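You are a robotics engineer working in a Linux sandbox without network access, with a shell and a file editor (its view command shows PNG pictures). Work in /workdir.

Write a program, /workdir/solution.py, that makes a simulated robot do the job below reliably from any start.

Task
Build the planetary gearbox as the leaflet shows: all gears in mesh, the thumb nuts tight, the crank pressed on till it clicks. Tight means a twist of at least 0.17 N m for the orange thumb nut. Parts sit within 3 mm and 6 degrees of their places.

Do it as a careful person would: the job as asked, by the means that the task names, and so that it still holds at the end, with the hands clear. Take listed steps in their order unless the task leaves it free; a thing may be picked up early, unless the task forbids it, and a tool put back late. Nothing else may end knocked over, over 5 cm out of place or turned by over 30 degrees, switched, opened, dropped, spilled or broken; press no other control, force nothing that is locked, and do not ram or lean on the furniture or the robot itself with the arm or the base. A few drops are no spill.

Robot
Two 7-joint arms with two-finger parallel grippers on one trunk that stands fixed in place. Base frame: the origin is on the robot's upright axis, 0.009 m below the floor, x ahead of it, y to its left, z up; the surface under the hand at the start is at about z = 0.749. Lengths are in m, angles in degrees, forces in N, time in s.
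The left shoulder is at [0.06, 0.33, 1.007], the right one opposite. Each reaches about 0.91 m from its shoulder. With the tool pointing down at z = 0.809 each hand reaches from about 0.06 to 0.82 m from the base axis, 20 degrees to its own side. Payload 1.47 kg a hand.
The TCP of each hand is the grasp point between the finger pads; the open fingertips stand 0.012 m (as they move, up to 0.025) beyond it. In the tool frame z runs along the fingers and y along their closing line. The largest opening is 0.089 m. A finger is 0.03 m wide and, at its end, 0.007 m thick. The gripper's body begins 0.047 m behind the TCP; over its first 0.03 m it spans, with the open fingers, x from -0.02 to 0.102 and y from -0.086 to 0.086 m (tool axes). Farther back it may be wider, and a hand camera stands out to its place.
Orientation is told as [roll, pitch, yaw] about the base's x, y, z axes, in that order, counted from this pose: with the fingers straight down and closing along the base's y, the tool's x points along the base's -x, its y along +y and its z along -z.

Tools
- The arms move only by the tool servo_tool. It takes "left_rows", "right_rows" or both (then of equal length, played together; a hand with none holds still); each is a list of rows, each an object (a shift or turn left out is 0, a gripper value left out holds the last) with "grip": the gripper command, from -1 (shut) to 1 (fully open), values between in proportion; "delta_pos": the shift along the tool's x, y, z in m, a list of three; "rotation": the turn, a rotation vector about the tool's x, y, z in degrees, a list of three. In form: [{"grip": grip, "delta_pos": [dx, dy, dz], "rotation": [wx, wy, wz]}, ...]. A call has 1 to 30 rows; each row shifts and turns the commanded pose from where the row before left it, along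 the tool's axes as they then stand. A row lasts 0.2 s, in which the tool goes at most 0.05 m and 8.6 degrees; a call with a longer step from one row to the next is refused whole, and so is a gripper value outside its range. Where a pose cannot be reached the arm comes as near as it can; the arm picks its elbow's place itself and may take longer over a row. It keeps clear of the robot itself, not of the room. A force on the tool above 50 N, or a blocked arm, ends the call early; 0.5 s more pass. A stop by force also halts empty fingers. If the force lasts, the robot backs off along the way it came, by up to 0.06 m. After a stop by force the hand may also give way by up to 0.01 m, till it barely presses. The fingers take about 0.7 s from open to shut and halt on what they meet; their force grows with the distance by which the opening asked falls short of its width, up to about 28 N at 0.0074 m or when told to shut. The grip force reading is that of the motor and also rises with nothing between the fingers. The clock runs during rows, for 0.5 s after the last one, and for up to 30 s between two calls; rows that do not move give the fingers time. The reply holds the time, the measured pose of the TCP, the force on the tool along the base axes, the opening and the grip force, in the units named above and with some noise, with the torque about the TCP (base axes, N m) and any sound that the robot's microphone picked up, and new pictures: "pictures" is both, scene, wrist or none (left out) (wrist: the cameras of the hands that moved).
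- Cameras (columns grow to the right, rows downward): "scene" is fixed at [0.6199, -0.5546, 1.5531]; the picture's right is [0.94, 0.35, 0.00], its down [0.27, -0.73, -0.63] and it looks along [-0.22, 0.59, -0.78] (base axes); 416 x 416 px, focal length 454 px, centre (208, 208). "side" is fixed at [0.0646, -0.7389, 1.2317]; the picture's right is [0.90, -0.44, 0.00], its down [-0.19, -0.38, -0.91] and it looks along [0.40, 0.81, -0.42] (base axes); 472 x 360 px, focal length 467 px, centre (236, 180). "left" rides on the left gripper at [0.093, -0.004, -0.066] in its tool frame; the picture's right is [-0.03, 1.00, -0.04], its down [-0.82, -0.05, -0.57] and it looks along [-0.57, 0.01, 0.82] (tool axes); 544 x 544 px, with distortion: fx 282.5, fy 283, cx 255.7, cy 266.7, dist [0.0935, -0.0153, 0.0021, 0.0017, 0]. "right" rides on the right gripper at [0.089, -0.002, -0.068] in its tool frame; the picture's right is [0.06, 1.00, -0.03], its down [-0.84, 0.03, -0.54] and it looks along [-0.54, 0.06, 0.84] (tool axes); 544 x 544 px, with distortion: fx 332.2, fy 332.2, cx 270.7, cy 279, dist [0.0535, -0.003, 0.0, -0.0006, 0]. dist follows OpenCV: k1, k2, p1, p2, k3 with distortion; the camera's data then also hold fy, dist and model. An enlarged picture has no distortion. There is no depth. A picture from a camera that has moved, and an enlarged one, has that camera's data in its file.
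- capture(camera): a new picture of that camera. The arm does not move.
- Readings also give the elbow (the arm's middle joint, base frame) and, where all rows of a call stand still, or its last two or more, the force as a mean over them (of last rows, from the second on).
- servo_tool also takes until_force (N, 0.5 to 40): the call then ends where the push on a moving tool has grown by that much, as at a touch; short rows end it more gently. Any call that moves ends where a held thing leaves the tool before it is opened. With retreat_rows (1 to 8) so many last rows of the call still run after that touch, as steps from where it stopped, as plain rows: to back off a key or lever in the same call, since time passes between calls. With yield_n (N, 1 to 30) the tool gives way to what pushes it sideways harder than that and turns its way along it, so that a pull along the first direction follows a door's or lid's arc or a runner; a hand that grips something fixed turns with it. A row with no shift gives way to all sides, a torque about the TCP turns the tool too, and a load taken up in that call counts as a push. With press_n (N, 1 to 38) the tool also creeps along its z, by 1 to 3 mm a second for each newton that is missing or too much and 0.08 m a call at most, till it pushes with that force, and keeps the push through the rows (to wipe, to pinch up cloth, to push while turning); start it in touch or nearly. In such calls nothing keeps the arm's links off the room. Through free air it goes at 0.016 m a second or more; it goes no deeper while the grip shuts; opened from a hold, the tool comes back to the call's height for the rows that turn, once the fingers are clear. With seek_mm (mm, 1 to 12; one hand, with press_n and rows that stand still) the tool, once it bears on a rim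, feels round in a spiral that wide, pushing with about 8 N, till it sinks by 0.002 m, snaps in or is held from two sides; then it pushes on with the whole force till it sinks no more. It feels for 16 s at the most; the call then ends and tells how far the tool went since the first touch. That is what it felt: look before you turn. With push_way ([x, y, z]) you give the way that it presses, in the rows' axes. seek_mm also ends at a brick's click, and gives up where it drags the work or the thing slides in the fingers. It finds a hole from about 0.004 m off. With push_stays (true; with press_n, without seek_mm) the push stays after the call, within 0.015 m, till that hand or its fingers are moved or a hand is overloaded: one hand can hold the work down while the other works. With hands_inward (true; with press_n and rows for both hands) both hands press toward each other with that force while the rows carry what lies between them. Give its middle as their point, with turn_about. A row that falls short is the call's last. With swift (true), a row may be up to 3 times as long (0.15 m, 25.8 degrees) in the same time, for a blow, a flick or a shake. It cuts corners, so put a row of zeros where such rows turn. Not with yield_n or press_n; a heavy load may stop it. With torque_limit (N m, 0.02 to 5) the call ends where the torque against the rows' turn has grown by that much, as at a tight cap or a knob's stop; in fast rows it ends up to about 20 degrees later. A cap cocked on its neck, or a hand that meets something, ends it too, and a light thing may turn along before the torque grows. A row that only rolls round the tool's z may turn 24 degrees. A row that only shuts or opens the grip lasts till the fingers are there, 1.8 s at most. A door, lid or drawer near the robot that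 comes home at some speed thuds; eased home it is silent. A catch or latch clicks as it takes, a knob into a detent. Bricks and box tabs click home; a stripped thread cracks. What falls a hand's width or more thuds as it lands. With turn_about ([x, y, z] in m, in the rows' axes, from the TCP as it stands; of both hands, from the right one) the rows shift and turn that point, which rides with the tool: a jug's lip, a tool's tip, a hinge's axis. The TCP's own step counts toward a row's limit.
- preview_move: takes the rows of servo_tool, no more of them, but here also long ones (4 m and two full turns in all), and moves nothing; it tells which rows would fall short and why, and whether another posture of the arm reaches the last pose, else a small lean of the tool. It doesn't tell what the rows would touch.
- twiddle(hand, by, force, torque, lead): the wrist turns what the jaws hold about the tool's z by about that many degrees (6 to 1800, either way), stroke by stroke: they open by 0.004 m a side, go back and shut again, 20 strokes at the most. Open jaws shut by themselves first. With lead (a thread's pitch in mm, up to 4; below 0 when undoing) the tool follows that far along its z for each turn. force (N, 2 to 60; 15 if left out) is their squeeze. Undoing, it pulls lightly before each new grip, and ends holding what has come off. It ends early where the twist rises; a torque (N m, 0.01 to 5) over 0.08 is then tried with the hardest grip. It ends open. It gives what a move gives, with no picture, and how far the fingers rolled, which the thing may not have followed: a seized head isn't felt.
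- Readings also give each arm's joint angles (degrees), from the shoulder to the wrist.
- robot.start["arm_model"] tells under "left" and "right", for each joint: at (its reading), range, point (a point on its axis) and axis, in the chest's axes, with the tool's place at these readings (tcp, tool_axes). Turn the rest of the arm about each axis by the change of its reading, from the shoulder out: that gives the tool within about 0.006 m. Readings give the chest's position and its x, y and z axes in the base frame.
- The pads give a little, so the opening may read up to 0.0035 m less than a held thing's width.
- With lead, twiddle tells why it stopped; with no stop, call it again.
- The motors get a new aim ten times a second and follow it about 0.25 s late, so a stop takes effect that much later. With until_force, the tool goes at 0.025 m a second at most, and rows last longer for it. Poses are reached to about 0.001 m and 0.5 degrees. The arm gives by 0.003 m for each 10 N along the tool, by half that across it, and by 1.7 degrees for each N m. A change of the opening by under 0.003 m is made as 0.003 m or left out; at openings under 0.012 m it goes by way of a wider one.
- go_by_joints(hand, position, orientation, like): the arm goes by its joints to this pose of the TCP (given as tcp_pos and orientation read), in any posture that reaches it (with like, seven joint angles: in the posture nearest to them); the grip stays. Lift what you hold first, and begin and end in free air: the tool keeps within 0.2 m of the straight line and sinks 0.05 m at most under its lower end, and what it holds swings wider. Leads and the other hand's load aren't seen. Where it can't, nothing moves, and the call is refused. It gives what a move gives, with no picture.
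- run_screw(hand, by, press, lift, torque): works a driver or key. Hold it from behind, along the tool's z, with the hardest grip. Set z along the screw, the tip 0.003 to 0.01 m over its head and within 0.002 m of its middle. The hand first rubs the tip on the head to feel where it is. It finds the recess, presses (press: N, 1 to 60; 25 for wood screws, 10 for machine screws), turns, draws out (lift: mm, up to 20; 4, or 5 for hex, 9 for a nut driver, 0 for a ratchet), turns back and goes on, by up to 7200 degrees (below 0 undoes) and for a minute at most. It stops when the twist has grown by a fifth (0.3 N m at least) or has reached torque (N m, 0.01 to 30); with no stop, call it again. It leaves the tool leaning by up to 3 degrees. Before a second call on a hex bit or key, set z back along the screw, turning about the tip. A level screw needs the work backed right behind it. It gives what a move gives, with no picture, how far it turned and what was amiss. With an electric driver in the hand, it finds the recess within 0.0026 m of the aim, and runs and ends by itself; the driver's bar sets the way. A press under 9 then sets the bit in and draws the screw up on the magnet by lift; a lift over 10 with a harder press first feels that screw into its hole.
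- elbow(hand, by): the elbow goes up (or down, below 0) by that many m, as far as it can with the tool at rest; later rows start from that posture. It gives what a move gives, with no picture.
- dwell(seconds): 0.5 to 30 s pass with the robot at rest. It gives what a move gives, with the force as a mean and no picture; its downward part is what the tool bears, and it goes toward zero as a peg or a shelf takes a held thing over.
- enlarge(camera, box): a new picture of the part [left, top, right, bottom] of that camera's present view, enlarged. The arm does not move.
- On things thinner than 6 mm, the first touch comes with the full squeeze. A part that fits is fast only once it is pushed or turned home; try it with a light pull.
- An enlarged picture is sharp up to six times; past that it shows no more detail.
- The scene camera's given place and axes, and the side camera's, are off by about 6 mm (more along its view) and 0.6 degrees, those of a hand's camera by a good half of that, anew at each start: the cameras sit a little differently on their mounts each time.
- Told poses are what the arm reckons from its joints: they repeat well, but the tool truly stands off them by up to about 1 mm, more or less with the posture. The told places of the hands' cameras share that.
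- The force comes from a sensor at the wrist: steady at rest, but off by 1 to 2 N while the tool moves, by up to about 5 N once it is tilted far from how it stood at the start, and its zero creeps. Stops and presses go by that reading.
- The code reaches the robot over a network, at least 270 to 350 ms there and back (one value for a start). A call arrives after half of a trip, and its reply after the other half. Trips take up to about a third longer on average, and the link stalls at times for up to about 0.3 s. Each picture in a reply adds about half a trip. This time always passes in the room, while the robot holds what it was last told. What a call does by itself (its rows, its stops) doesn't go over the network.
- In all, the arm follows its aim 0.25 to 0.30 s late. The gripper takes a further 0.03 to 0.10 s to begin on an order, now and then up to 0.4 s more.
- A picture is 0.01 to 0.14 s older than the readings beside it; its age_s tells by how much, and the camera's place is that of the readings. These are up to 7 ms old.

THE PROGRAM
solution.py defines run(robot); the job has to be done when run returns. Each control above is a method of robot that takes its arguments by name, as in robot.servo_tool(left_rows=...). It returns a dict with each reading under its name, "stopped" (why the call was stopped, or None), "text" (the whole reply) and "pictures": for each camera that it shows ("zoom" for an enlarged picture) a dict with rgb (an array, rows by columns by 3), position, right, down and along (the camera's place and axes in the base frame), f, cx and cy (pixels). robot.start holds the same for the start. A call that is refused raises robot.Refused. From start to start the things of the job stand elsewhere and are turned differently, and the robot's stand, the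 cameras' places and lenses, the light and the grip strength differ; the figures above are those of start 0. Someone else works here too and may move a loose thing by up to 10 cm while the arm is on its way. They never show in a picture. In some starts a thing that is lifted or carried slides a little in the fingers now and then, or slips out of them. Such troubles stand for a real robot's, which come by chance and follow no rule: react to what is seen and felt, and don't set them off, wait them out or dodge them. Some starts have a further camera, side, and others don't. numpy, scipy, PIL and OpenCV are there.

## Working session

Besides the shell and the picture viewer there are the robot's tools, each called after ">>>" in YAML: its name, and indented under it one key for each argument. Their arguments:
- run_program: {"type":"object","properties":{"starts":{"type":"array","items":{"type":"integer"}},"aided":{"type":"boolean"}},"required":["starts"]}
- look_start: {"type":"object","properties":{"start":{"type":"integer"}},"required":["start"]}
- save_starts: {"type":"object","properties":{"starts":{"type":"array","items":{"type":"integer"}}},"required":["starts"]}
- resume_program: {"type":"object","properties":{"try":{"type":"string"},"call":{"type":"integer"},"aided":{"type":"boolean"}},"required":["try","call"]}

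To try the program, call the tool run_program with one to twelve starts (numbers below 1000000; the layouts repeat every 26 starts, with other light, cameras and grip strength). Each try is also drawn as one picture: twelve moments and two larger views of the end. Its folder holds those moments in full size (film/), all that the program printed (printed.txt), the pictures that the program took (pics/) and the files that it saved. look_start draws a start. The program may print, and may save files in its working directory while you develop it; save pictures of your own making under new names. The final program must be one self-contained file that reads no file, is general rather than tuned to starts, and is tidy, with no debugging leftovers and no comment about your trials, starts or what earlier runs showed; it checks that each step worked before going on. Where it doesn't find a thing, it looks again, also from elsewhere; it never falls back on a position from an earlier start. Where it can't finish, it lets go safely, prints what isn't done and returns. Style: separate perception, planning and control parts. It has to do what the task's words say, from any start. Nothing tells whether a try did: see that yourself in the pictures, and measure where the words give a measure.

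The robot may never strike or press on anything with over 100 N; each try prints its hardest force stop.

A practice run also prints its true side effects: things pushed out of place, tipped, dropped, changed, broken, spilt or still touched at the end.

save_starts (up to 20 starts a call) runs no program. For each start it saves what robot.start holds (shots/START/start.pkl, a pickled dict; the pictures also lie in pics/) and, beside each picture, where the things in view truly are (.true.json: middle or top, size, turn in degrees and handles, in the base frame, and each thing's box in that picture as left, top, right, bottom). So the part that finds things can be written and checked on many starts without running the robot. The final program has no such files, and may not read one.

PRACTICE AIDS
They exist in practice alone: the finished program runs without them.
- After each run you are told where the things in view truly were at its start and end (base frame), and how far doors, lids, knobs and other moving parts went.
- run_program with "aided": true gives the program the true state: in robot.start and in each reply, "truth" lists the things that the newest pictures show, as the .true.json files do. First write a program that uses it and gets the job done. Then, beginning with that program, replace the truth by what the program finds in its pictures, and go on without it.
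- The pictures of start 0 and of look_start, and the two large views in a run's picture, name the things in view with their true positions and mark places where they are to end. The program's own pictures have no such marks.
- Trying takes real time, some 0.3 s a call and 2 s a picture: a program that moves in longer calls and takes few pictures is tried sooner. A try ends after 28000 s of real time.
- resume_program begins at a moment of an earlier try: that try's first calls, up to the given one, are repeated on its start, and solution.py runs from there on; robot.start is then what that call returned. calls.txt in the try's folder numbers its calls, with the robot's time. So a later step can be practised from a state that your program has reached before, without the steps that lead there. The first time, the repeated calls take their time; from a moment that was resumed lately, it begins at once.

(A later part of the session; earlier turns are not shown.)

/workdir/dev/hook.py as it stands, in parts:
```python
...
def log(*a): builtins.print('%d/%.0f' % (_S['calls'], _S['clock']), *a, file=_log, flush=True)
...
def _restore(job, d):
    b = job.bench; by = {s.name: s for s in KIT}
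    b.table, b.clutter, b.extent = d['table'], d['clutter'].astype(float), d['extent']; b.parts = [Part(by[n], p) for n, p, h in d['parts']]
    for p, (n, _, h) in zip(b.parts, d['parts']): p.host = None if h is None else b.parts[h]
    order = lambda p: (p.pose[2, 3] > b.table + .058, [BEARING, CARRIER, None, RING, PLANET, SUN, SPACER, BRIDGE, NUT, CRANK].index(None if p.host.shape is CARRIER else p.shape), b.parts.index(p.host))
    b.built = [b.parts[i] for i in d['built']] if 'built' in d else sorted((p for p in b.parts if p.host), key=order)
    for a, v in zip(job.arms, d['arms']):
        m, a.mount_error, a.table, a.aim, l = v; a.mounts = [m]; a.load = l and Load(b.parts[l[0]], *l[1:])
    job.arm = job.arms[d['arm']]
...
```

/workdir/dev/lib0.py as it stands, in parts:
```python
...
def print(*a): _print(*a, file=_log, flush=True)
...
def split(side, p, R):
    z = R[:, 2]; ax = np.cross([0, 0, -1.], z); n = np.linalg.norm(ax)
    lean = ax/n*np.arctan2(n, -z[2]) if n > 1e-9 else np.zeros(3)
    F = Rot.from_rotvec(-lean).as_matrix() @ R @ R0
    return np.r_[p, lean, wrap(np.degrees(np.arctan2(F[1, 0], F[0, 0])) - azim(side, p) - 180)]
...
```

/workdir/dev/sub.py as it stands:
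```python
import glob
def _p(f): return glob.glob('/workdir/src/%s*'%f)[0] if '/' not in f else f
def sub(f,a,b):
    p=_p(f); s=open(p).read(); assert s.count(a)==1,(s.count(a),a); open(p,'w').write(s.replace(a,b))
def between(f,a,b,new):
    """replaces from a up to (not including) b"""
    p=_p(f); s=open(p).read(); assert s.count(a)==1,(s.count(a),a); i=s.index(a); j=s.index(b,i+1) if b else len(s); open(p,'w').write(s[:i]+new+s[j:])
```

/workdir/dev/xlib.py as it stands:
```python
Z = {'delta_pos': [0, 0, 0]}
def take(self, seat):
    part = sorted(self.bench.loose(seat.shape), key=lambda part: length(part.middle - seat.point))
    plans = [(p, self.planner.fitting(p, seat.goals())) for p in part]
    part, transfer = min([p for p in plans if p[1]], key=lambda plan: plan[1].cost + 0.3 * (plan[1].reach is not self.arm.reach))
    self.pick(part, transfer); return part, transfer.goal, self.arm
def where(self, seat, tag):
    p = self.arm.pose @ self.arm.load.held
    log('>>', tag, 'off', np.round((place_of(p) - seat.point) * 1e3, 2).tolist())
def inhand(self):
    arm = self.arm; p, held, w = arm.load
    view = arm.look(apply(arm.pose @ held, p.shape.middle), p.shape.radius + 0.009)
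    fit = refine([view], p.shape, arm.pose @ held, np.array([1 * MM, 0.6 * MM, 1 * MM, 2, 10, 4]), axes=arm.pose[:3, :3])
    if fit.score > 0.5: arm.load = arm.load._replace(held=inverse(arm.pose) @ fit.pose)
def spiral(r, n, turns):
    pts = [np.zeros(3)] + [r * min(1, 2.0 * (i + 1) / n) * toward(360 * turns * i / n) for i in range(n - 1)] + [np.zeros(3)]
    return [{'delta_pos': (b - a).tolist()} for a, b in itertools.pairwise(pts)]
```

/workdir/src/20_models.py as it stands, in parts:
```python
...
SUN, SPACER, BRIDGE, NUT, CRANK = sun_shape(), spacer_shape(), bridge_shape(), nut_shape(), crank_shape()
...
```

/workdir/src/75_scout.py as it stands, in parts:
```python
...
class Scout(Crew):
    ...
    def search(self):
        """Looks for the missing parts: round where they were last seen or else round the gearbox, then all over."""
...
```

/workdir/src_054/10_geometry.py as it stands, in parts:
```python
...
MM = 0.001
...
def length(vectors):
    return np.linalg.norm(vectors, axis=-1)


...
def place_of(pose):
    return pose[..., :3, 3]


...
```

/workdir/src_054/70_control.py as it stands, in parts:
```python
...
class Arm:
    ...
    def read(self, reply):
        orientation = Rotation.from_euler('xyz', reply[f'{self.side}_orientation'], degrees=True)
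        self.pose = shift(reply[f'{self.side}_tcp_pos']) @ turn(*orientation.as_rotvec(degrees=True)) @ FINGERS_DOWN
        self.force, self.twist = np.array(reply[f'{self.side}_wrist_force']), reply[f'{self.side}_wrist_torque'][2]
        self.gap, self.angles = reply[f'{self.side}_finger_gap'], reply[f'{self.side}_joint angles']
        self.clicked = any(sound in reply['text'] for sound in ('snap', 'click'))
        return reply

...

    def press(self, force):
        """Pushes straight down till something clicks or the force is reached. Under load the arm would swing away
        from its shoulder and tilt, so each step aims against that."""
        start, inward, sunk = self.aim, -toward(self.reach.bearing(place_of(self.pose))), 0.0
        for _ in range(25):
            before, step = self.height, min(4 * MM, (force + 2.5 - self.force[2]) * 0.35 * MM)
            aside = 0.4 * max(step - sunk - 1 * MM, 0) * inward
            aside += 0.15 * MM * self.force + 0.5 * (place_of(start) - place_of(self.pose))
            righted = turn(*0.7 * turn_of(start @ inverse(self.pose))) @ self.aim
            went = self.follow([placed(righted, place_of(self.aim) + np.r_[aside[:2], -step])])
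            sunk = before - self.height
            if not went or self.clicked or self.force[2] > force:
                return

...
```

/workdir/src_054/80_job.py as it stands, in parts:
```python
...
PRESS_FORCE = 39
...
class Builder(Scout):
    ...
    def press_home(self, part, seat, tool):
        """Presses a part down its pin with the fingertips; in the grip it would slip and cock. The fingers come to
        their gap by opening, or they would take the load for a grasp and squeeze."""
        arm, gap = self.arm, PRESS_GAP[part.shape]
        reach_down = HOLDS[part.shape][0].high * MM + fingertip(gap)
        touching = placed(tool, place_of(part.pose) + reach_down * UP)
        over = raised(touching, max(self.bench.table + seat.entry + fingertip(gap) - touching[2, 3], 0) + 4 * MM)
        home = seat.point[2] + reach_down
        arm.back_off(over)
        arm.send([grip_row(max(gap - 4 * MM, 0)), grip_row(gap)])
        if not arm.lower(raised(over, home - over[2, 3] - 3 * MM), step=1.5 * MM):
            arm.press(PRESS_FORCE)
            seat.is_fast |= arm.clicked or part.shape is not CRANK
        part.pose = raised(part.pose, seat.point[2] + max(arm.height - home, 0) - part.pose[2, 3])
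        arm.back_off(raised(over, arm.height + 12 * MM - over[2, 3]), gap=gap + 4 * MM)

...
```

```bash
cd /workdir && python3 - <<'E'
import glob,re,collections,numpy as np
tip=(np.sqrt(0.055**2-(0.0115/2-0.009)**2)-0.0298)*1e3
R=[]
for d in sorted(glob.glob('runs/05[0-5]_*/log.txt')+glob.glob('runs/04[5-9]_*/log.txt')):
    cur=None
    for l in open(d):
        if 'PRESS_HOME bearing' in l: cur=[]; c=l.split('/')[0]; home=float(re.search(r'seat:bearing\[([^\]]*)\]',l)[1].split()[2])+7+tip
        elif cur is not None and 'servo' in l:
            z=float(re.findall(r'\[([^\]]*)\]',l)[0].split()[2]); cur.append((z-home,float(re.search(r'F \[([^\]]*)\]',l)[1].split()[2])))
        elif cur is not None and 'INSPECT' in l:
            if len(cur)>5: R.append((d[5:17],c,np.array(cur[2:-1])))
            cur=None
print(len(R),'final height over home',np.percentile([r[2][-1,0] for r in R],[0,1,10,50,90,99,100]).round(1))
for lim in (0.0,0.3,0.6):
    rest=[];F=[]
    for d,c,a in R:
        i=[k for k in range(1,len(a)) if a[k,0]<lim and a[k,1]>20 and a[k-1,0]-a[k,0]<0.45]
        if i: rest.append(a[i[0],0]-a[:,0].min()); F.append(a[i[0],1])
    print(lim,len(rest),'further sink',np.percentile(rest,[50,90,99,100]).round(1),'F',np.percentile(F,[50,90,100]))
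for r in R[::40]: print(r[0],r[1],[(round(z,1),round(f)) for z,f in r[2].tolist()])
E
cat dev/mk.py; grep -n "def holds" -A8 src/65*
```

```text
348 final height over home [-2.8 -2.8 -2.2 -1.5 -0.2  0.6 17.3]
0.0 330 further sink [0.2 0.4 0.8 1. ] F [26.55 35.6  39.5 ]
0.3 342 further sink [0.2 0.4 0.8 1. ] F [26.35 35.4  38.9 ]
0.6 345 further sink [0.2 0.4 0.8 1. ] F [26.3 35.4 39.9]
045_start30/ 171 [(24.1, 0), (24.0, 6), (22.3, 9), (21.5, 14), (20.0, 17), (16.7, 17), (12.6, 17), (9.2, 17), (4.3, 17), (0.1, 17), (-0.1, 24), (-0.1, 30), (-0.1, 37), (-0.1, 38), (-0.1, 40)]
045_start50/ 211 [(6.0, 1), (5.9, 5), (3.2, 8), (2.6, 12), (0.5, 15), (-1.7, 18), (-2.1, 25), (-2.1, 31), (-2.2, 37), (-2.2, 36), (-2.1, 40)]
046_start51/ 154 [(24.0, 0), (23.9, 5), (23.5, 10), (21.4, 13), (20.5, 16), (19.6, 20), (16.2, 19), (11.6, 18), (7.3, 20), (4.4, 19), (0.2, 19), (-0.3, 26), (-0.3, 32), (-0.3, 35), (-0.3, 37), (-0.3, 40)]
048_start61/ 567 [(-0.1, 1), (-0.1, 6), (-0.1, 11), (-0.2, 17), (-0.2, 22), (-0.3, 27), (-0.3, 31), (-0.4, 34), (-0.4, 39)]
048_start77/ 535 [(18.2, 0), (18.1, 5), (17.9, 10), (16.2, 13), (15.5, 18), (14.3, 22), (11.4, 23), (6.8, 22), (4.0, 24), (0.1, 25), (-0.0, 30), (-0.0, 36), (-0.0, 37), (-0.0, 39)]
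051_start107 215 [(23.5, 1), (23.5, 7), (23.2, 13), (23.0, 19), (19.2, 17), (18.8, 25), (16.1, 25), (12.3, 24), (7.6, 24), (3.7, 25), (-0.1, 24), (-0.6, 31), (-0.6, 36), (-0.6, 39), (-0.8, 42)]
052_start111 621 [(17.9, 0), (17.8, 5), (17.6, 10), (16.0, 12), (15.9, 17), (14.4, 19), (12.7, 21), (9.0, 21), (4.6, 21), (0.5, 21), (-0.1, 26), (-0.1, 32), (-0.1, 35), (-0.2, 38), (-0.2, 40)]
053_start117 165 [(23.6, 1), (23.5, 5), (23.1, 10), (21.0, 12), (19.5, 16), (16.4, 18), (13.5, 17), (9.7, 18), (4.7, 17), (1.8, 17), (-0.5, 22), (-0.6, 29), (-0.6, 34), (-0.7, 37), (-0.7, 39)]
053_start68/ 363 [(-1.3, 1), (-1.5, 5), (-1.5, 12), (-1.6, 17), (-1.4, 22), (-2.0, 27), (-2.1, 33), (-2.1, 36), (-2.1, 38), (-2.1, 40)]
"""mk.py [final] [stop=N] [from=runs/X:CALL] [exp=file]"""
import sys,glob,pickle,base64,zlib
o=dict(a.split('=') if '=' in a else (a,1) for a in sys.argv[1:])
s=''.join(open(f).read() for f in sorted(glob.glob('/workdir/src/*.py')))
if 'final' not in o:
    st=None
    if 'from' in o:
        d,c=o['from'].split(':'); f=open('/workdir/runs/'+d+'/fits.pkl','rb')
        while True:
            k,i,v=pickle.load(f)
            if k=='state' and i==int(c): st=base64.b64encode(zlib.compress(pickle.dumps(dict(v,calls=i)))).decode(); break
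    s+='\nSTOP = %s\nSTATE = %r\n'%(o.get('stop',99),st)+open('/workdir/dev/hook.py').read()
    if 'exp' in o: s+=open('/workdir/dev/xlib.py').read()+open(o['exp']).read()
compile(s,'solution.py','exec'); open('/workdir/solution.py','w').write(s)
59:    def holds(self, part):
60-        """Whether a part is home. What is asked of it eases toward the job's limits as it is worked on again."""
61-        miss, yaw, eased = place_of(part.pose) - self.point, yaw_of(part.pose), min(self.checks, 3)
62-        return (length(miss[:2]) < 4 * MM and -3 * MM < miss[2] < (1 + 0.4 * eased) * MM
63-                and tilt_of(part.pose) < 3 + eased
64-                and (self.shape not in (RING, BRIDGE) or abs(self.yaw_near(yaw) - yaw) < 4))
65-
66-    def has_caught(self, part):
67-        """Whether a part sits on the pin and has yet to be pressed or screwed home."""
```

```bash
cd /workdir && python3 - <<'E'
exec(open('/workdir/dev/sub.py').read())
sub('70','''    def press(self, force):
        """Pushes straight down till something clicks or the force is reached. Under load the arm would swing away
        from its shoulder and tilt, so each step aims against that."""
''','''    def press(self, force, deep_enough):
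        """Pushes straight down till something clicks, the force is reached, or half of it moves nothing any more at
        a height that is deep enough. Under load the arm would swing away from its shoulder and tilt, so each step
        aims against that."""
''')
sub('70','''            if not went or self.clicked or self.force[2] > force:
''','''            stands_fast = self.height < deep_enough and sunk < 0.45 * MM
            if not went or self.clicked or self.force[2] > (force / 2 if stands_fast else force):
''')
sub('80','''            arm.press(PRESS_FORCE)
''','''            arm.press(PRESS_FORCE, -np.inf if part.shape is CRANK or seat.checks else home + 0.3 * MM)
''')
sub('/workdir/dev/hook.py',"a.mounts = [m]; a.load","a.mounts = [m]; a.aim = a.pose if length(place_of(a.aim) - place_of(a.pose)) > .005 else a.aim; a.load")
E
python3 dev/lint.py; python3 dev/mk.py from=055_start211:841; sed -n '872,875p' runs/055_start211/calls.txt
```

```text
2323 lines 120603 chars
872 1569.2 s enlarge
873 1571.4 s servo_tool
874 1573.2 s servo_tool
875 1573.5 s enlarge
```

>>> resume_program:
  try: "055_start211"
  call: 874

```text
start 211: the program ran to its end; ended at 1816 s after 92 calls; force stops 0; side effects: none; picture: runs/056_start211/film.png
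truly, at the start (base frame, m): gearbox base middle [0.475, -0.028, 0.78], turned 79.0 degrees; red bearing middle [0.33, -0.247, 0.746], turned 168.0 degrees; red bearing middle [0.305, 0.147, 0.746], turned 165.0 degrees; red bearing middle [0.291, 0.022, 0.746], turned -43.0 degrees; red bearing middle [0.321, 0.259, 0.746], turned -131.0 degrees; red bearing middle [0.397, -0.34, 0.746], turned 166.0 degrees; planet carrier middle [0.597, 0.12, 0.752], turned 68.0 degrees; ring gear middle [0.442, 0.184, 0.754], turned 0.0 degrees; planet gear middle [0.733, 0.246, 0.755], turned -75.0 degrees; planet gear middle [0.486, 0.345, 0.755], turned -136.0 degrees; planet gear middle [0.614, -0.25, 0.755], turned 58.0 degrees; sun gear middle [0.553, -0.229, 0.77], turned -82.0 degrees; three-armed bridge middle [0.429, -0.2, 0.747], turned -97.0 degrees; white spacer middle [0.24, -0.261, 0.751], turned -96.0 degrees; white spacer middle [0.646, 0.264, 0.751], turned 16.0 degrees; white spacer middle [0.437, -0.32, 0.751], turned -4.0 degrees
truly, at the end (base frame, m): gearbox base middle [0.474, -0.028, 0.78], turned 76.0 degrees; red bearing middle [0.44, -0.017, 0.77], turned 163.0 degrees; red bearing middle [0.501, -0.003, 0.77], turned 158.0 degrees; red bearing middle [0.483, -0.063, 0.77], turned -52.0 degrees; red bearing middle [0.474, -0.028, 0.806], turned -125.0 degrees; red bearing middle [0.474, -0.028, 0.76], turned 170.0 degrees; planet carrier middle [0.481, -0.021, 0.766], turned 43.0 degrees; ring gear middle [0.481, -0.022, 0.768], turned -43.0 degrees; planet gear middle [0.44, -0.017, 0.78], turned -95.0 degrees; planet gear middle [0.5, -0.003, 0.78], turned -126.0 degrees; planet gear middle [0.483, -0.063, 0.78], turned 56.0 degrees;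 sun gear middle [0.474, -0.028, 0.794], turned -72.0 degrees; three-armed bridge middle [0.486, -0.014, 0.803], turned -44.0 degrees; white spacer middle [0.494, -0.096, 0.789], turned -103.0 degrees; white spacer middle [0.405, -0.011, 0.789], turned 17.0 degrees; white spacer middle [0.523, 0.024, 0.789], turned -13.0 degrees
The gearbox is built.
```

```bash
cd /workdir && W=170 dev/L 056_211 0 2000 "SETBACK|PICK|SEATED|snap|CONFIRM|fit.*crank.*s0\.[6-9]"; python3 dev/mk.py
```

```text
844 PICK crank(628.0 -200.5 10.1 y98.0 t89.9) T(R c1.7 open70 goal(527.6 -259.6 10.0 y98.0 t89.9)) (527.6 -259.6 10.0 y98.0 t89.9)
846 SETBACK the crank is not where it was
850 CONFIRM crank(530.5 -117.9 15.3 y-71.8 t21.5)
854 fit [852, 854] crank (529.9 -116.7 17.2 y-70.4 t20.0) d [0.3 -0.2 1.9] dy1.4 s0.70
854 PICK crank(529.9 -116.7 16.8 y-70.4 t20.0) T(L c2.3 open34 goal(353.3 -219.3 16.8 y-70.4 t20.0)) (353.3 -219.3 16.8 y-70.4 t20.0)
857 fit crank (529.8 -115.9 16.9 y-70.0 t20.0) d [-0. 0.7 0.1] dy0.3 s0.71
861 fit crank (529.3 -116.4 17.4 y-70.2 t19.2) d [0.6 -0. 0.4] dy-0.2 s0.79
864 PICK crank(352.6 -218.8 17.0 y-70.2 t19.8) T(L c10.7 open75 goal(404.8 -222.2 17.1 y-169.3 t80.0)) (404.8 -222.2 17.1 y-169.3 t80.0)
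866 fit crank (352.5 -218.8 16.7 y-70.6 t20.6) d [-0.1 -0. -0.3] dy-0.3 s0.72
871 fit crank (352.2 -219.7 17.9 y-69.0 t19.4) d [-0.3 -0.6 1.1] dy1.8 s0.95
874 PICK crank(404.7 -222.2 17.6 y-169.4 t80.1) T(R c3.1 open70 goal(529.7 -223.7 5.2 y-82.6 t32.9)) (529.7 -223.7 5.2 y-82.6 t32.9)
886 SETBACK the crank is not between the fingers as planned
890 fit crank (392.8 -231.3 9.5 y-163.5 t89.9) d [-4.4 3.2 -0.5] dy16.5 s0.96
890 CONFIRM crank(392.8 -231.3 9.5 y-163.5 t89.9)
894 fit [892, 894] crank (392.0 -231.0 9.9 y-163.4 t89.8) d [-0.4 0.1 0.4] dy0.1 s0.96
894 PICK crank(392.0 -231.0 10.1 y-163.4 t89.8) T(L c3.4 open70 goal(421.9 -265.1 3.9 y-146.7 t23.2)) (421.9 -265.1 3.9 y-146.7 t23.2)
897 fit crank (392.0 -230.2 10.0 y-163.6 t89.8) d [0.1 0.8 -0.] dy-0.2 s0.95
902 fit crank (392.2 -230.5 10.6 y-163.7 t89.4) d [0.7 -0.2 0.5] dy-0.1 s0.78
906 PICK crank(421.5 -265.2 0.0 y-146.8 t0.0) T(R c0.6 open34 goal(475.3 -27.7 70.1 y-149.4 t0.0)) (421.5 -265.2 0.0 y-146.8 t0.0)
909 fit crank (420.5 -264.5 0.1 y-146.6 t0.0) d [-0.9 0.7 0.1] dy0.2 s0.87
914 fit crank (420.5 -265.3 0.3 y-147.4 t0.2) d [-0.4 -0.2 0.2] dy-0.6 s0.84
916 fit crank (475.5 -28.4 110.5 y-149.4 t0.3) d [-0.1 0.3 0.4] dy-0.1 s0.82
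928 r 1 [474.8 -28.7 106.5] [0. 0.5 -149.1] F [-1.4 -0.6 19.6] g0.0 heard: snap
932 fit [930, 932] crank (475.3 -28.1 70.8 y-150.1 t1.0) d [0.9 -0.4 0.7] dy-0.7 s0.79
932 fit [930, 932] crank (475.3 -28.1 70.8 y-150.1 t0.9) d [1.7 0.1 2.7] dy-0.7 s0.79
932 fit [930, 932] crank (475.3 -28.1 70.7 y-150.1 t0.9) d [-0.3 -0.6 -1.4] dy-0.7 s0.79
932 SEATED crank [0.8 -0.1 0.7] t0.9
```

>>> run_program:
  starts: [212,213,214,215,216,217,218,219,220,221]

```text
start 212: the program ran to its end; ended at 1324 s after 722 calls; force stops 0; side effects: none; picture: runs/057_start212/film.png
truly, at the start (base frame, m): gearbox base middle [0.423, -0.065, 0.768], turned -101.0 degrees; red bearing middle [0.571, 0.125, 0.734], turned -105.0 degrees; red bearing middle [0.474, -0.225, 0.734], turned -174.0 degrees; red bearing middle [0.31, -0.119, 0.734], turned -66.0 degrees; red bearing middle [0.577, -0.186, 0.734], turned -87.0 degrees; red bearing middle [0.526, -0.239, 0.734], turned -134.0 degrees; planet carrier middle [0.48, 0.109, 0.74], turned -55.0 degrees; ring gear middle [0.323, 0.129, 0.742], turned -101.0 degrees; planet gear middle [0.528, -0.378, 0.743], turned 102.0 degrees; planet gear middle [0.46, 0.223, 0.743], turned -79.0 degrees; planet gear middle [0.66, 0.232, 0.743], turned -42.0 degrees; sun gear middle [0.284, -0.024, 0.758], turned 24.0 degrees; three-armed bridge middle [0.441, -0.324, 0.735], turned -69.0 degrees; white spacer middle [0.348, 0.262, 0.739], turned 25.0 degrees; white spacer middle [0.693, -0.357, 0.739], turned 125.0 degrees; white spacer middle [0.249, -0.165, 0.739], turned 134.0 degrees
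truly, at the end (base frame, m): gearbox base middle [0.424, -0.064, 0.768], turned -107.0 degrees; red bearing middle [0.416, -0.03, 0.758], turned -115.0 degrees; red bearing middle [0.459, -0.075, 0.758], turned -174.0 degrees; red bearing middle [0.424, -0.064, 0.748], turned -62.0 degrees; red bearing middle [0.424, -0.064, 0.794], turned -85.0 degrees; red bearing middle [0.398, -0.089, 0.758], turned -113.0 degrees; planet carrier middle [0.433, -0.067, 0.754], turned -17.0 degrees; ring gear middle [0.432, -0.067, 0.756], turned -107.0 degrees; planet gear middle [0.416, -0.03, 0.768], turned 107.0 degrees; planet gear middle [0.398, -0.089, 0.768], turned -103.0 degrees; planet gear middle [0.459, -0.075, 0.768], turned 14.0 degrees; sun gear middle [0.424, -0.065, 0.782], turned 24.0 degrees; three-armed bridge middle [0.441, -0.07, 0.791], turned -107.0 degrees; white spacer middle [0.408, 0.005, 0.777], turned 23.0 degrees; white spacer middle [0.372, -0.112, 0.777], turned 144.0 degrees; white spacer middle [0.492, -0.085, 0.777], turned 136.0 degrees
The gearbox is built.

start 213: the program ran to its end; ended at 1262 s after 721 calls; force stops 0; side effects: none; picture: runs/057_start213/film.png
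truly, at the start (base frame, m): gearbox base middle [0.57, 0.204, 0.777], turned -73.0 degrees; red bearing middle [0.348, 0.375, 0.743], turned -53.0 degrees; red bearing middle [0.406, 0.213, 0.743], turned -128.0 degrees; red bearing middle [0.37, 0.142, 0.743], turned -61.0 degrees; red bearing middle [0.411, 0.02, 0.743], turned -156.0 degrees; red bearing middle [0.377, 0.089, 0.743], turned 134.0 degrees; planet carrier middle [0.627, 0.383, 0.749], turned -97.0 degrees; ring gear middle [0.46, 0.442, 0.751], turned -66.0 degrees; planet gear middle [0.436, -0.199, 0.752], turned -152.0 degrees; planet gear middle [0.74, 0.545, 0.752], turned 46.0 degrees; planet gear middle [0.544, 0.565, 0.752], turned -154.0 degrees; sun gear middle [0.744, -0.096, 0.767], turned 170.0 degrees; three-armed bridge middle [0.579, 0.017, 0.744], turned -76.0 degrees; white spacer middle [0.343, 0.447, 0.748], turned -2.0 degrees; white spacer middle [0.372, 0.278, 0.748], turned 88.0 degrees; white spacer middle [0.431, 0.142, 0.748], turned 61.0 degrees
truly, at the end (base frame, m): gearbox base middle [0.569, 0.205, 0.777], turned -76.0 degrees; red bearing middle [0.547, 0.233, 0.767], turned -54.0 degrees; red bearing middle [0.569, 0.205, 0.757], turned -127.0 degrees; red bearing middle [0.557, 0.171, 0.767], turned -78.0 degrees; red bearing middle [0.605, 0.211, 0.767], turned -150.0 degrees; red bearing middle [0.569, 0.205, 0.803], turned 131.0 degrees; planet carrier middle [0.566, 0.197, 0.764], turned -110.0 degrees; ring gear middle [0.578, 0.206, 0.765], turned -76.0 degrees; planet gear middle [0.547, 0.232, 0.777], turned -157.0 degrees; planet gear middle [0.558, 0.171, 0.777], turned 114.0 degrees; planet gear middle [0.605, 0.211, 0.777], turned -160.0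 degrees; sun gear middle [0.569, 0.205, 0.791], turned 163.0 degrees; three-armed bridge middle [0.586, 0.21, 0.8], turned -76.0 degrees; white spacer middle [0.639, 0.223, 0.786], turned -5.0 degrees; white spacer middle [0.551, 0.137, 0.786], turned 92.0 degrees; white spacer middle [0.519, 0.256, 0.786], turned 56.0 degrees
The gearbox is built.

start 214: the program ran to its end; ended at 1296 s after 735 calls; force stops 0; side effects: none; picture: runs/057_start214/film.png
truly, at the start (base frame, m): gearbox base middle [0.635, 0.123, 0.786], turned -81.0 degrees; red bearing middle [0.428, 0.141, 0.752], turned 105.0 degrees; red bearing middle [0.481, -0.032, 0.752], turned 154.0 degrees; red bearing middle [0.468, 0.2, 0.752], turned 175.0 degrees; red bearing middle [0.64, -0.346, 0.752], turned -62.0 degrees; red bearing middle [0.539, 0.216, 0.752], turned -140.0 degrees; planet carrier middle [0.601, 0.348, 0.758], turned 140.0 degrees; ring gear middle [0.491, 0.32, 0.76], turned -76.0 degrees; planet gear middle [0.393, 0.403, 0.761], turned -5.0 degrees; planet gear middle [0.559, 0.435, 0.761], turned -88.0 degrees; planet gear middle [0.757, 0.422, 0.761], turned 151.0 degrees; sun gear middle [0.684, -0.266, 0.776], turned -98.0 degrees; three-armed bridge middle [0.651, -0.097, 0.753], turned -81.0 degrees; white spacer middle [0.456, -0.184, 0.757], turned 13.0 degrees; white spacer middle [0.745, -0.041, 0.757], turned 170.0 degrees; white spacer middle [0.445, -0.105, 0.757], turned -11.0 degrees
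truly, at the end (base frame, m): gearbox base middle [0.624, 0.116, 0.786], turned -91.0 degrees; red bearing middle [0.625, 0.116, 0.766], turned 93.0 degrees; red bearing middle [0.66, 0.111, 0.776], turned 130.0 degrees; red bearing middle [0.611, 0.149, 0.776], turned 160.0 degrees; red bearing middle [0.624, 0.116, 0.812], turned -69.0 degrees; red bearing middle [0.603, 0.087, 0.776], turned 158.0 degrees; planet carrier middle [0.621, 0.124, 0.772], turned 113.0 degrees; ring gear middle [0.633, 0.116, 0.774], turned -90.0 degrees; planet gear middle [0.66, 0.111, 0.786], turned -18.0 degrees; planet gear middle [0.61, 0.149, 0.786], turned -107.0 degrees; planet gear middle [0.603, 0.087, 0.786], turned 103.0 degrees; sun gear middle [0.624, 0.116, 0.8], turned -102.0 degrees; three-armed bridge middle [0.642, 0.116, 0.809], turned -91.0 degrees; white spacer middle [0.59, 0.178, 0.795], turned -80.0 degrees; white spacer middle [0.588, 0.055, 0.795], turned 160.0 degrees; white spacer middle [0.695, 0.115, 0.795], turned -18.0 degrees
The gearbox is built.

start 215: the program ran to its end; ended at 894 s after 481 calls; force stops 0; side effects: none; picture: runs/057_start215/film.png
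truly, at the start (base frame, m): gearbox base middle [0.778, 0.031, 0.775], turned -85.0 degrees; red bearing middle [0.848, 0.143, 0.741], turned 120.0 degrees; red bearing middle [0.616, 0.125, 0.741], turned -158.0 degrees; red bearing middle [0.641, -0.003, 0.741], turned 0.0 degrees; red bearing middle [0.612, 0.268, 0.741], turned -5.0 degrees; red bearing middle [0.644, 0.078, 0.741], turned -21.0 degrees; planet carrier middle [0.884, 0.225, 0.747], turned -96.0 degrees; ring gear middle [0.727, 0.267, 0.75], turned -115.0 degrees; planet gear middle [0.614, 0.337, 0.75], turned 168.0 degrees; planet gear middle [0.911, 0.339, 0.75], turned -160.0 degrees; planet gear middle [1.063, 0.257, 0.75], turned -114.0 degrees; sun gear middle [0.963, 0.069, 0.766], turned 174.0 degrees; three-armed bridge middle [0.723, -0.162, 0.742], turned -151.0 degrees; white spacer middle [0.587, -0.111, 0.747], turned -122.0 degrees; white spacer middle [0.547, -0.205, 0.747], turned -8.0 degrees; white spacer middle [0.587, 0.046, 0.747], turned 43.0 degrees
truly, at the end (base frame, m): gearbox base middle [0.618, 0.03, 0.775], turned -65.0 degrees; red bearing middle [0.57, -0.27, 0.741], turned 91.0 degrees; red bearing middle [0.59, 0.052, 0.765], turned -132.0 degrees; red bearing middle [0.619, 0.03, 0.755], turned -7.0 degrees; red bearing middle [0.652, 0.044, 0.765], turned -12.0 degrees; red bearing middle [0.614, -0.006, 0.765], turned -26.0 degrees; planet carrier middle [0.617, 0.021, 0.762], turned -97.0 degrees; ring gear middle [0.626, 0.034, 0.764], turned -65.0 degrees; planet gear middle [0.652, 0.044, 0.776], turned 179.0 degrees; planet gear middle [0.59, 0.052, 0.776], turned -148.0 degrees; planet gear middle [1.063, 0.257, 0.75], turned -114.0 degrees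; sun gear middle [0.828, 0.108, 0.766], turned 163.0 degrees; three-armed bridge middle [0.723, -0.162, 0.742], turned -151.0 degrees; white spacer middle [0.587, -0.111, 0.747], turned -122.0 degrees; white spacer middle [0.547, -0.205, 0.747], turned -8.0 degrees; white spacer middle [0.611, -0.2, 0.747], turned 43.0 degrees
Stopped, because no planet gear can be got at. Not built in: 1 x bearing, 1 x planet gear, 1 x sun gear, 3 x spacer, 1 x bridge, 3 x thumb nut, 1 x crank.

start 216: the program ran to its end; ended at 2413 s after 1561 calls; force stops 0; side effects: none; picture: runs/057_start216/film.png
truly, at the start (base frame, m): gearbox base middle [0.599, -0.064, 0.772], turned 87.0 degrees; red bearing middle [0.346, 0.178, 0.738], turned 96.0 degrees; red bearing middle [0.352, 0.137, 0.738], turned -65.0 degrees; red bearing middle [0.33, -0.326, 0.738], turned -53.0 degrees; red bearing middle [0.597, 0.115, 0.738], turned -21.0 degrees; red bearing middle [0.384, -0.433, 0.738], turned 12.0 degrees; planet carrier middle [0.353, 0.01, 0.744], turned 43.0 degrees; ring gear middle [0.462, 0.204, 0.747], turned -110.0 degrees; planet gear middle [0.622, 0.202, 0.747], turned -15.0 degrees; planet gear middle [0.641, -0.44, 0.747], turned -101.0 degrees; planet gear middle [0.475, -0.378, 0.747], turned 21.0 degrees; sun gear middle [0.624, -0.254, 0.763], turned 10.0 degrees; three-armed bridge middle [0.469, -0.256, 0.739], turned -95.0 degrees; white spacer middle [0.436, -0.021, 0.744], turned 146.0 degrees; white spacer middle [0.602, 0.245, 0.744], turned 11.0 degrees; white spacer middle [0.509, 0.273, 0.744], turned -77.0 degrees
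truly, at the end (base frame, m): gearbox base middle [0.599, -0.064, 0.772], turned 84.0 degrees; red bearing middle [0.614, -0.097, 0.762], turned 95.0 degrees; red bearing middle [0.352, 0.137, 0.738], turned -65.0 degrees; red bearing middle [0.564, -0.06, 0.762], turned -60.0 degrees; red bearing middle [0.599, -0.064, 0.752], turned -21.0 degrees; red bearing middle [0.621, -0.035, 0.762], turned 6.0 degrees; planet carrier middle [0.605, -0.057, 0.759], turned 54.0 degrees; ring gear middle [0.603, -0.072, 0.761], turned -156.0 degrees; planet gear middle [0.613, -0.097, 0.772], turned -7.0 degrees; planet gear middle [0.621, -0.035, 0.772], turned -99.0 degrees; planet gear middle [0.564, -0.06, 0.773], turned 23.0 degrees; sun gear middle [0.599, -0.064, 0.786], turned 9.0 degrees; three-armed bridge middle [0.471, -0.257, 0.739], turned -95.0 degrees; white spacer middle [0.627, -0.129, 0.782], turned 177.0 degrees; white spacer middle [0.641, -0.007, 0.782], turned 11.0 degrees; white spacer middle [0.529, -0.056, 0.782], turned -79.0 degrees
Stopped, because the bridge does not go in. Not built in: 1 x bearing, 1 x bridge, 3 x thumb nut, 1 x crank.

start 217: the program ran to its end; ended at 1425 s after 791 calls; force stops 0; side effects: none; picture: runs/057_start217/film.png
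truly, at the start (base frame, m): gearbox base middle [0.561, -0.022, 0.774], turned -74.0 degrees; red bearing middle [0.636, 0.271, 0.74], turned 150.0 degrees; red bearing middle [0.444, -0.004, 0.74], turned -37.0 degrees; red bearing middle [0.448, -0.189, 0.74], turned -70.0 degrees; red bearing middle [0.751, -0.171, 0.74], turned -121.0 degrees; red bearing middle [0.683, -0.024, 0.74], turned -4.0 degrees; planet carrier middle [0.537, 0.216, 0.745], turned 179.0 degrees; ring gear middle [0.388, 0.2, 0.748], turned 76.0 degrees; planet gear middle [0.666, 0.321, 0.749], turned 162.0 degrees; planet gear middle [0.434, -0.375, 0.749], turned 141.0 degrees; planet gear middle [0.73, 0.047, 0.749], turned 19.0 degrees; sun gear middle [0.85, -0.221, 0.764], turned 156.0 degrees; three-armed bridge middle [0.582, -0.25, 0.741], turned -86.0 degrees; white spacer middle [0.544, -0.355, 0.745], turned 88.0 degrees; white spacer middle [0.597, -0.394, 0.745], turned -22.0 degrees; white spacer middle [0.739, -0.251, 0.745], turned 147.0 degrees
truly, at the end (base frame, m): gearbox base middle [0.56, -0.023, 0.774], turned -77.0 degrees; red bearing middle [0.536, 0.003, 0.763], turned -156.0 degrees; red bearing middle [0.56, -0.024, 0.753], turned -69.0 degrees; red bearing middle [0.595, -0.016, 0.763], turned -76.0 degrees; red bearing middle [0.559, -0.023, 0.799], turned -118.0 degrees; red bearing middle [0.549, -0.058, 0.763], turned 43.0 degrees; planet carrier middle [0.554, -0.017, 0.76], turned 132.0 degrees; ring gear middle [0.554, -0.018, 0.762], turned 43.0 degrees; planet gear middle [0.595, -0.016, 0.774], turned 164.0 degrees; planet gear middle [0.536, 0.003, 0.774], turned 136.0 degrees; planet gear middle [0.549, -0.058, 0.774], turned 16.0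 degrees; sun gear middle [0.56, -0.023, 0.788], turned 142.0 degrees; three-armed bridge middle [0.577, -0.019, 0.796], turned -77.0 degrees; white spacer middle [0.511, 0.029, 0.783], turned 103.0 degrees; white spacer middle [0.629, -0.008, 0.783], turned -23.0 degrees; white spacer middle [0.539, -0.092, 0.783], turned 89.0 degrees
The gearbox is built.

start 218: the program ran to its end; ended at 1528 s after 846 calls; force stops 0; side effects: none; picture: runs/057_start218/film.png
truly, at the start (base frame, m): gearbox base middle [0.675, 0.139, 0.774], turned -61.0 degrees; red bearing middle [0.735, 0.308, 0.74], turned -86.0 degrees; red bearing middle [0.456, 0.202, 0.74], turned -167.0 degrees; red bearing middle [0.421, 0.106, 0.74], turned -93.0 degrees; red bearing middle [0.608, -0.197, 0.74], turned 151.0 degrees; red bearing middle [0.821, 0.025, 0.74], turned 61.0 degrees; planet carrier middle [0.651, 0.341, 0.746], turned -39.0 degrees; ring gear middle [0.447, 0.382, 0.749], turned -87.0 degrees; planet gear middle [0.518, 0.185, 0.749], turned -52.0 degrees; planet gear middle [0.569, 0.452, 0.749], turned -116.0 degrees; planet gear middle [0.778, 0.421, 0.749], turned 117.0 degrees; sun gear middle [0.557, 0.057, 0.765], turned -87.0 degrees; three-armed bridge middle [0.696, -0.069, 0.742], turned -80.0 degrees; white spacer middle [0.497, 0.001, 0.746], turned -104.0 degrees; white spacer middle [0.859, -0.177, 0.746], turned -16.0 degrees; white spacer middle [0.769, -0.183, 0.746], turned 88.0 degrees
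truly, at the end (base frame, m): gearbox base middle [0.641, 0.145, 0.774], turned -73.0 degrees; red bearing middle [0.616, 0.17, 0.764], turned 176.0 degrees; red bearing middle [0.677, 0.155, 0.764], turned -177.0 degrees; red bearing middle [0.641, 0.145, 0.754], turned -110.0 degrees; red bearing middle [0.641, 0.146, 0.8], turned 141.0 degrees; red bearing middle [0.633, 0.11, 0.764], turned 42.0 degrees; planet carrier middle [0.639, 0.136, 0.761], turned -105.0 degrees; ring gear middle [0.649, 0.148, 0.763], turned -73.0 degrees; planet gear middle [0.616, 0.17, 0.775], turned -68.0 degrees; planet gear middle [0.676, 0.155, 0.775], turned -130.0 degrees; planet gear middle [0.633, 0.111, 0.775], turned 111.0 degrees; sun gear middle [0.641, 0.145, 0.789], turned -95.0 degrees; three-armed bridge middle [0.658, 0.151, 0.797], turned -73.0 degrees; white spacer middle [0.709, 0.166, 0.784], turned -112.0 degrees; white spacer middle [0.625, 0.076, 0.784], turned 2.0 degrees; white spacer middle [0.589, 0.194, 0.784], turned 76.0 degrees
The gearbox is built.

start 219: the program ran to its end; ended at 1392 s after 738 calls; force stops 0; side effects: none; picture: runs/057_start219/film.png
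truly, at the start (base frame, m): gearbox base middle [0.514, -0.178, 0.783], turned -93.0 degrees; red bearing middle [0.335, -0.089, 0.749], turned 17.0 degrees; red bearing middle [0.643, -0.069, 0.749], turned 51.0 degrees; red bearing middle [0.307, -0.391, 0.749], turned 85.0 degrees; red bearing middle [0.605, -0.417, 0.749], turned 21.0 degrees; red bearing middle [0.651, -0.212, 0.749], turned -129.0 degrees; planet carrier middle [0.589, -0.036, 0.755], turned -22.0 degrees; ring gear middle [0.429, 0.027, 0.758], turned 52.0 degrees; planet gear middle [0.479, 0.15, 0.758], turned 173.0 degrees; planet gear middle [0.287, -0.525, 0.758], turned 141.0 degrees; planet gear middle [0.31, -0.599, 0.758], turned 43.0 degrees; sun gear middle [0.31, -0.243, 0.774], turned 45.0 degrees; three-armed bridge middle [0.42, -0.473, 0.75], turned -117.0 degrees; white spacer middle [0.66, 0.12, 0.755], turned 39.0 degrees; white spacer middle [0.628, -0.523, 0.755], turned 83.0 degrees; white spacer middle [0.791, -0.111, 0.755], turned 88.0 degrees
truly, at the end (base frame, m): gearbox base middle [0.511, -0.178, 0.783], turned -95.0 degrees; red bearing middle [0.511, -0.178, 0.763], turned 13.0 degrees; red bearing middle [0.497, -0.145, 0.773], turned 46.0 degrees; red bearing middle [0.511, -0.179, 0.809], turned 93.0 degrees; red bearing middle [0.491, -0.208, 0.773], turned 22.0 degrees; red bearing middle [0.548, -0.182, 0.773], turned -156.0 degrees; planet carrier middle [0.52, -0.179, 0.77], turned -6.0 degrees; ring gear middle [0.508, -0.171, 0.772], turned 25.0 degrees; planet gear middle [0.497, -0.146, 0.784], turned 174.0 degrees; planet gear middle [0.491, -0.207, 0.783], turned 145.0 degrees; planet gear middle [0.548, -0.182, 0.784], turned 54.0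 degrees; sun gear middle [0.511, -0.178, 0.798], turned 39.0 degrees; three-armed bridge middle [0.528, -0.18, 0.806], turned -95.0 degrees; white spacer middle [0.481, -0.114, 0.793], turned 39.0 degrees; white spacer middle [0.471, -0.236, 0.793], turned -48.0 degrees; white spacer middle [0.582, -0.184, 0.793], turned 72.0 degrees
The gearbox is built.

start 220: the program ran to its end; ended at 1385 s after 785 calls; force stops 0; side effects: none; picture: runs/057_start220/film.png
truly, at the start (base frame, m): gearbox base middle [0.613, -0.004, 0.784], turned -110.0 degrees; red bearing middle [0.481, 0.268, 0.75], turned 114.0 degrees; red bearing middle [0.494, 0.0, 0.75], turned 51.0 degrees; red bearing middle [0.428, 0.009, 0.75], turned -39.0 degrees; red bearing middle [0.357, -0.265, 0.75], turned -54.0 degrees; red bearing middle [0.758, -0.161, 0.75], turned -19.0 degrees; planet carrier middle [0.704, 0.131, 0.756], turned 116.0 degrees; ring gear middle [0.59, 0.213, 0.759], turned 153.0 degrees; planet gear middle [0.724, 0.261, 0.759], turned -132.0 degrees; planet gear middle [0.736, -0.071, 0.759], turned 9.0 degrees; planet gear middle [0.858, 0.176, 0.759], turned -96.0 degrees; sun gear middle [0.714, -0.133, 0.775], turned -101.0 degrees; three-armed bridge middle [0.517, -0.255, 0.751], turned -130.0 degrees; white spacer middle [0.471, 0.115, 0.756], turned 1.0 degrees; white spacer middle [0.596, -0.145, 0.756], turned -76.0 degrees; white spacer middle [0.419, -0.224, 0.756], turned -24.0 degrees
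truly, at the end (base frame, m): gearbox base middle [0.6, -0.024, 0.784], turned -125.0 degrees; red bearing middle [0.6, -0.024, 0.764], turned 104.0 degrees; red bearing middle [0.628, -0.048, 0.774], turned 22.0 degrees; red bearing middle [0.607, 0.011, 0.774], turned -45.0 degrees; red bearing middle [0.566, -0.037, 0.774], turned -62.0 degrees; red bearing middle [0.6, -0.024, 0.81], turned -22.0 degrees; planet carrier middle [0.602, -0.015, 0.771], turned 80.0 degrees; ring gear middle [0.593, -0.028, 0.773], turned 115.0 degrees; planet gear middle [0.607, 0.011, 0.785], turned -146.0 degrees; planet gear middle [0.567, -0.037, 0.785], turned 6.0 degrees; planet gear middle [0.628, -0.048, 0.785], turned -145.0 degrees; sun gear middle [0.6, -0.024, 0.799], turned -131.0 degrees; three-armed bridge middle [0.614, -0.034, 0.807], turned -125.0 degrees; white spacer middle [0.535, -0.054, 0.794], turned 2.0 degrees; white spacer middle [0.607, 0.047, 0.794], turned -79.0 degrees; white spacer middle [0.658, -0.065, 0.794], turned -9.0 degrees
The gearbox is built.

start 221: the program ran to its end; ended at 1466 s after 813 calls; force stops 0; side effects: none; picture: runs/057_start221/film.png
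truly, at the start (base frame, m): gearbox base middle [0.565, 0.031, 0.778], turned -91.0 degrees; red bearing middle [0.515, 0.222, 0.744], turned 85.0 degrees; red bearing middle [0.465, 0.237, 0.744], turned -19.0 degrees; red bearing middle [0.424, 0.21, 0.744], turned -42.0 degrees; red bearing middle [0.442, 0.05, 0.744], turned -41.0 degrees; red bearing middle [0.427, 0.147, 0.744], turned 97.0 degrees; planet carrier middle [0.696, 0.297, 0.749], turned -5.0 degrees; ring gear middle [0.442, 0.371, 0.752], turned -90.0 degrees; planet gear middle [0.617, 0.334, 0.753], turned -174.0 degrees; planet gear middle [0.89, -0.19, 0.753], turned 93.0 degrees; planet gear middle [0.651, 0.215, 0.753], turned -169.0 degrees; sun gear middle [0.709, -0.304, 0.768], turned -77.0 degrees; three-armed bridge middle [0.638, -0.123, 0.745], turned -73.0 degrees; white spacer middle [0.505, -0.172, 0.749], turned -117.0 degrees; white spacer middle [0.673, 0.046, 0.749], turned -17.0 degrees; white spacer middle [0.717, 0.437, 0.749], turned -120.0 degrees
truly, at the end (base frame, m): gearbox base middle [0.563, 0.029, 0.778], turned -94.0 degrees; red bearing middle [0.548, 0.062, 0.767], turned 68.0 degrees; red bearing middle [0.543, 0.0, 0.768], turned -18.0 degrees; red bearing middle [0.6, 0.026, 0.768], turned -46.0 degrees; red bearing middle [0.563, 0.029, 0.804], turned -56.0 degrees; red bearing middle [0.563, 0.029, 0.758], turned 95.0 degrees; planet carrier middle [0.573, 0.029, 0.764], turned -5.0 degrees; ring gear middle [0.572, 0.028, 0.766], turned -94.0 degrees; planet gear middle [0.544, 0.0, 0.778], turned -180.0 degrees; planet gear middle [0.6, 0.026, 0.778], turned 116.0 degrees; planet gear middle [0.548, 0.061, 0.778], turned -152.0 degrees;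 sun gear middle [0.563, 0.029, 0.792], turned -53.0 degrees; three-armed bridge middle [0.58, 0.028, 0.801], turned -94.0 degrees; white spacer middle [0.523, -0.029, 0.787], turned -127.0 degrees; white spacer middle [0.533, 0.093, 0.787], turned -89.0 degrees; white spacer middle [0.634, 0.023, 0.787], turned -123.0 degrees
The gearbox is built.
```

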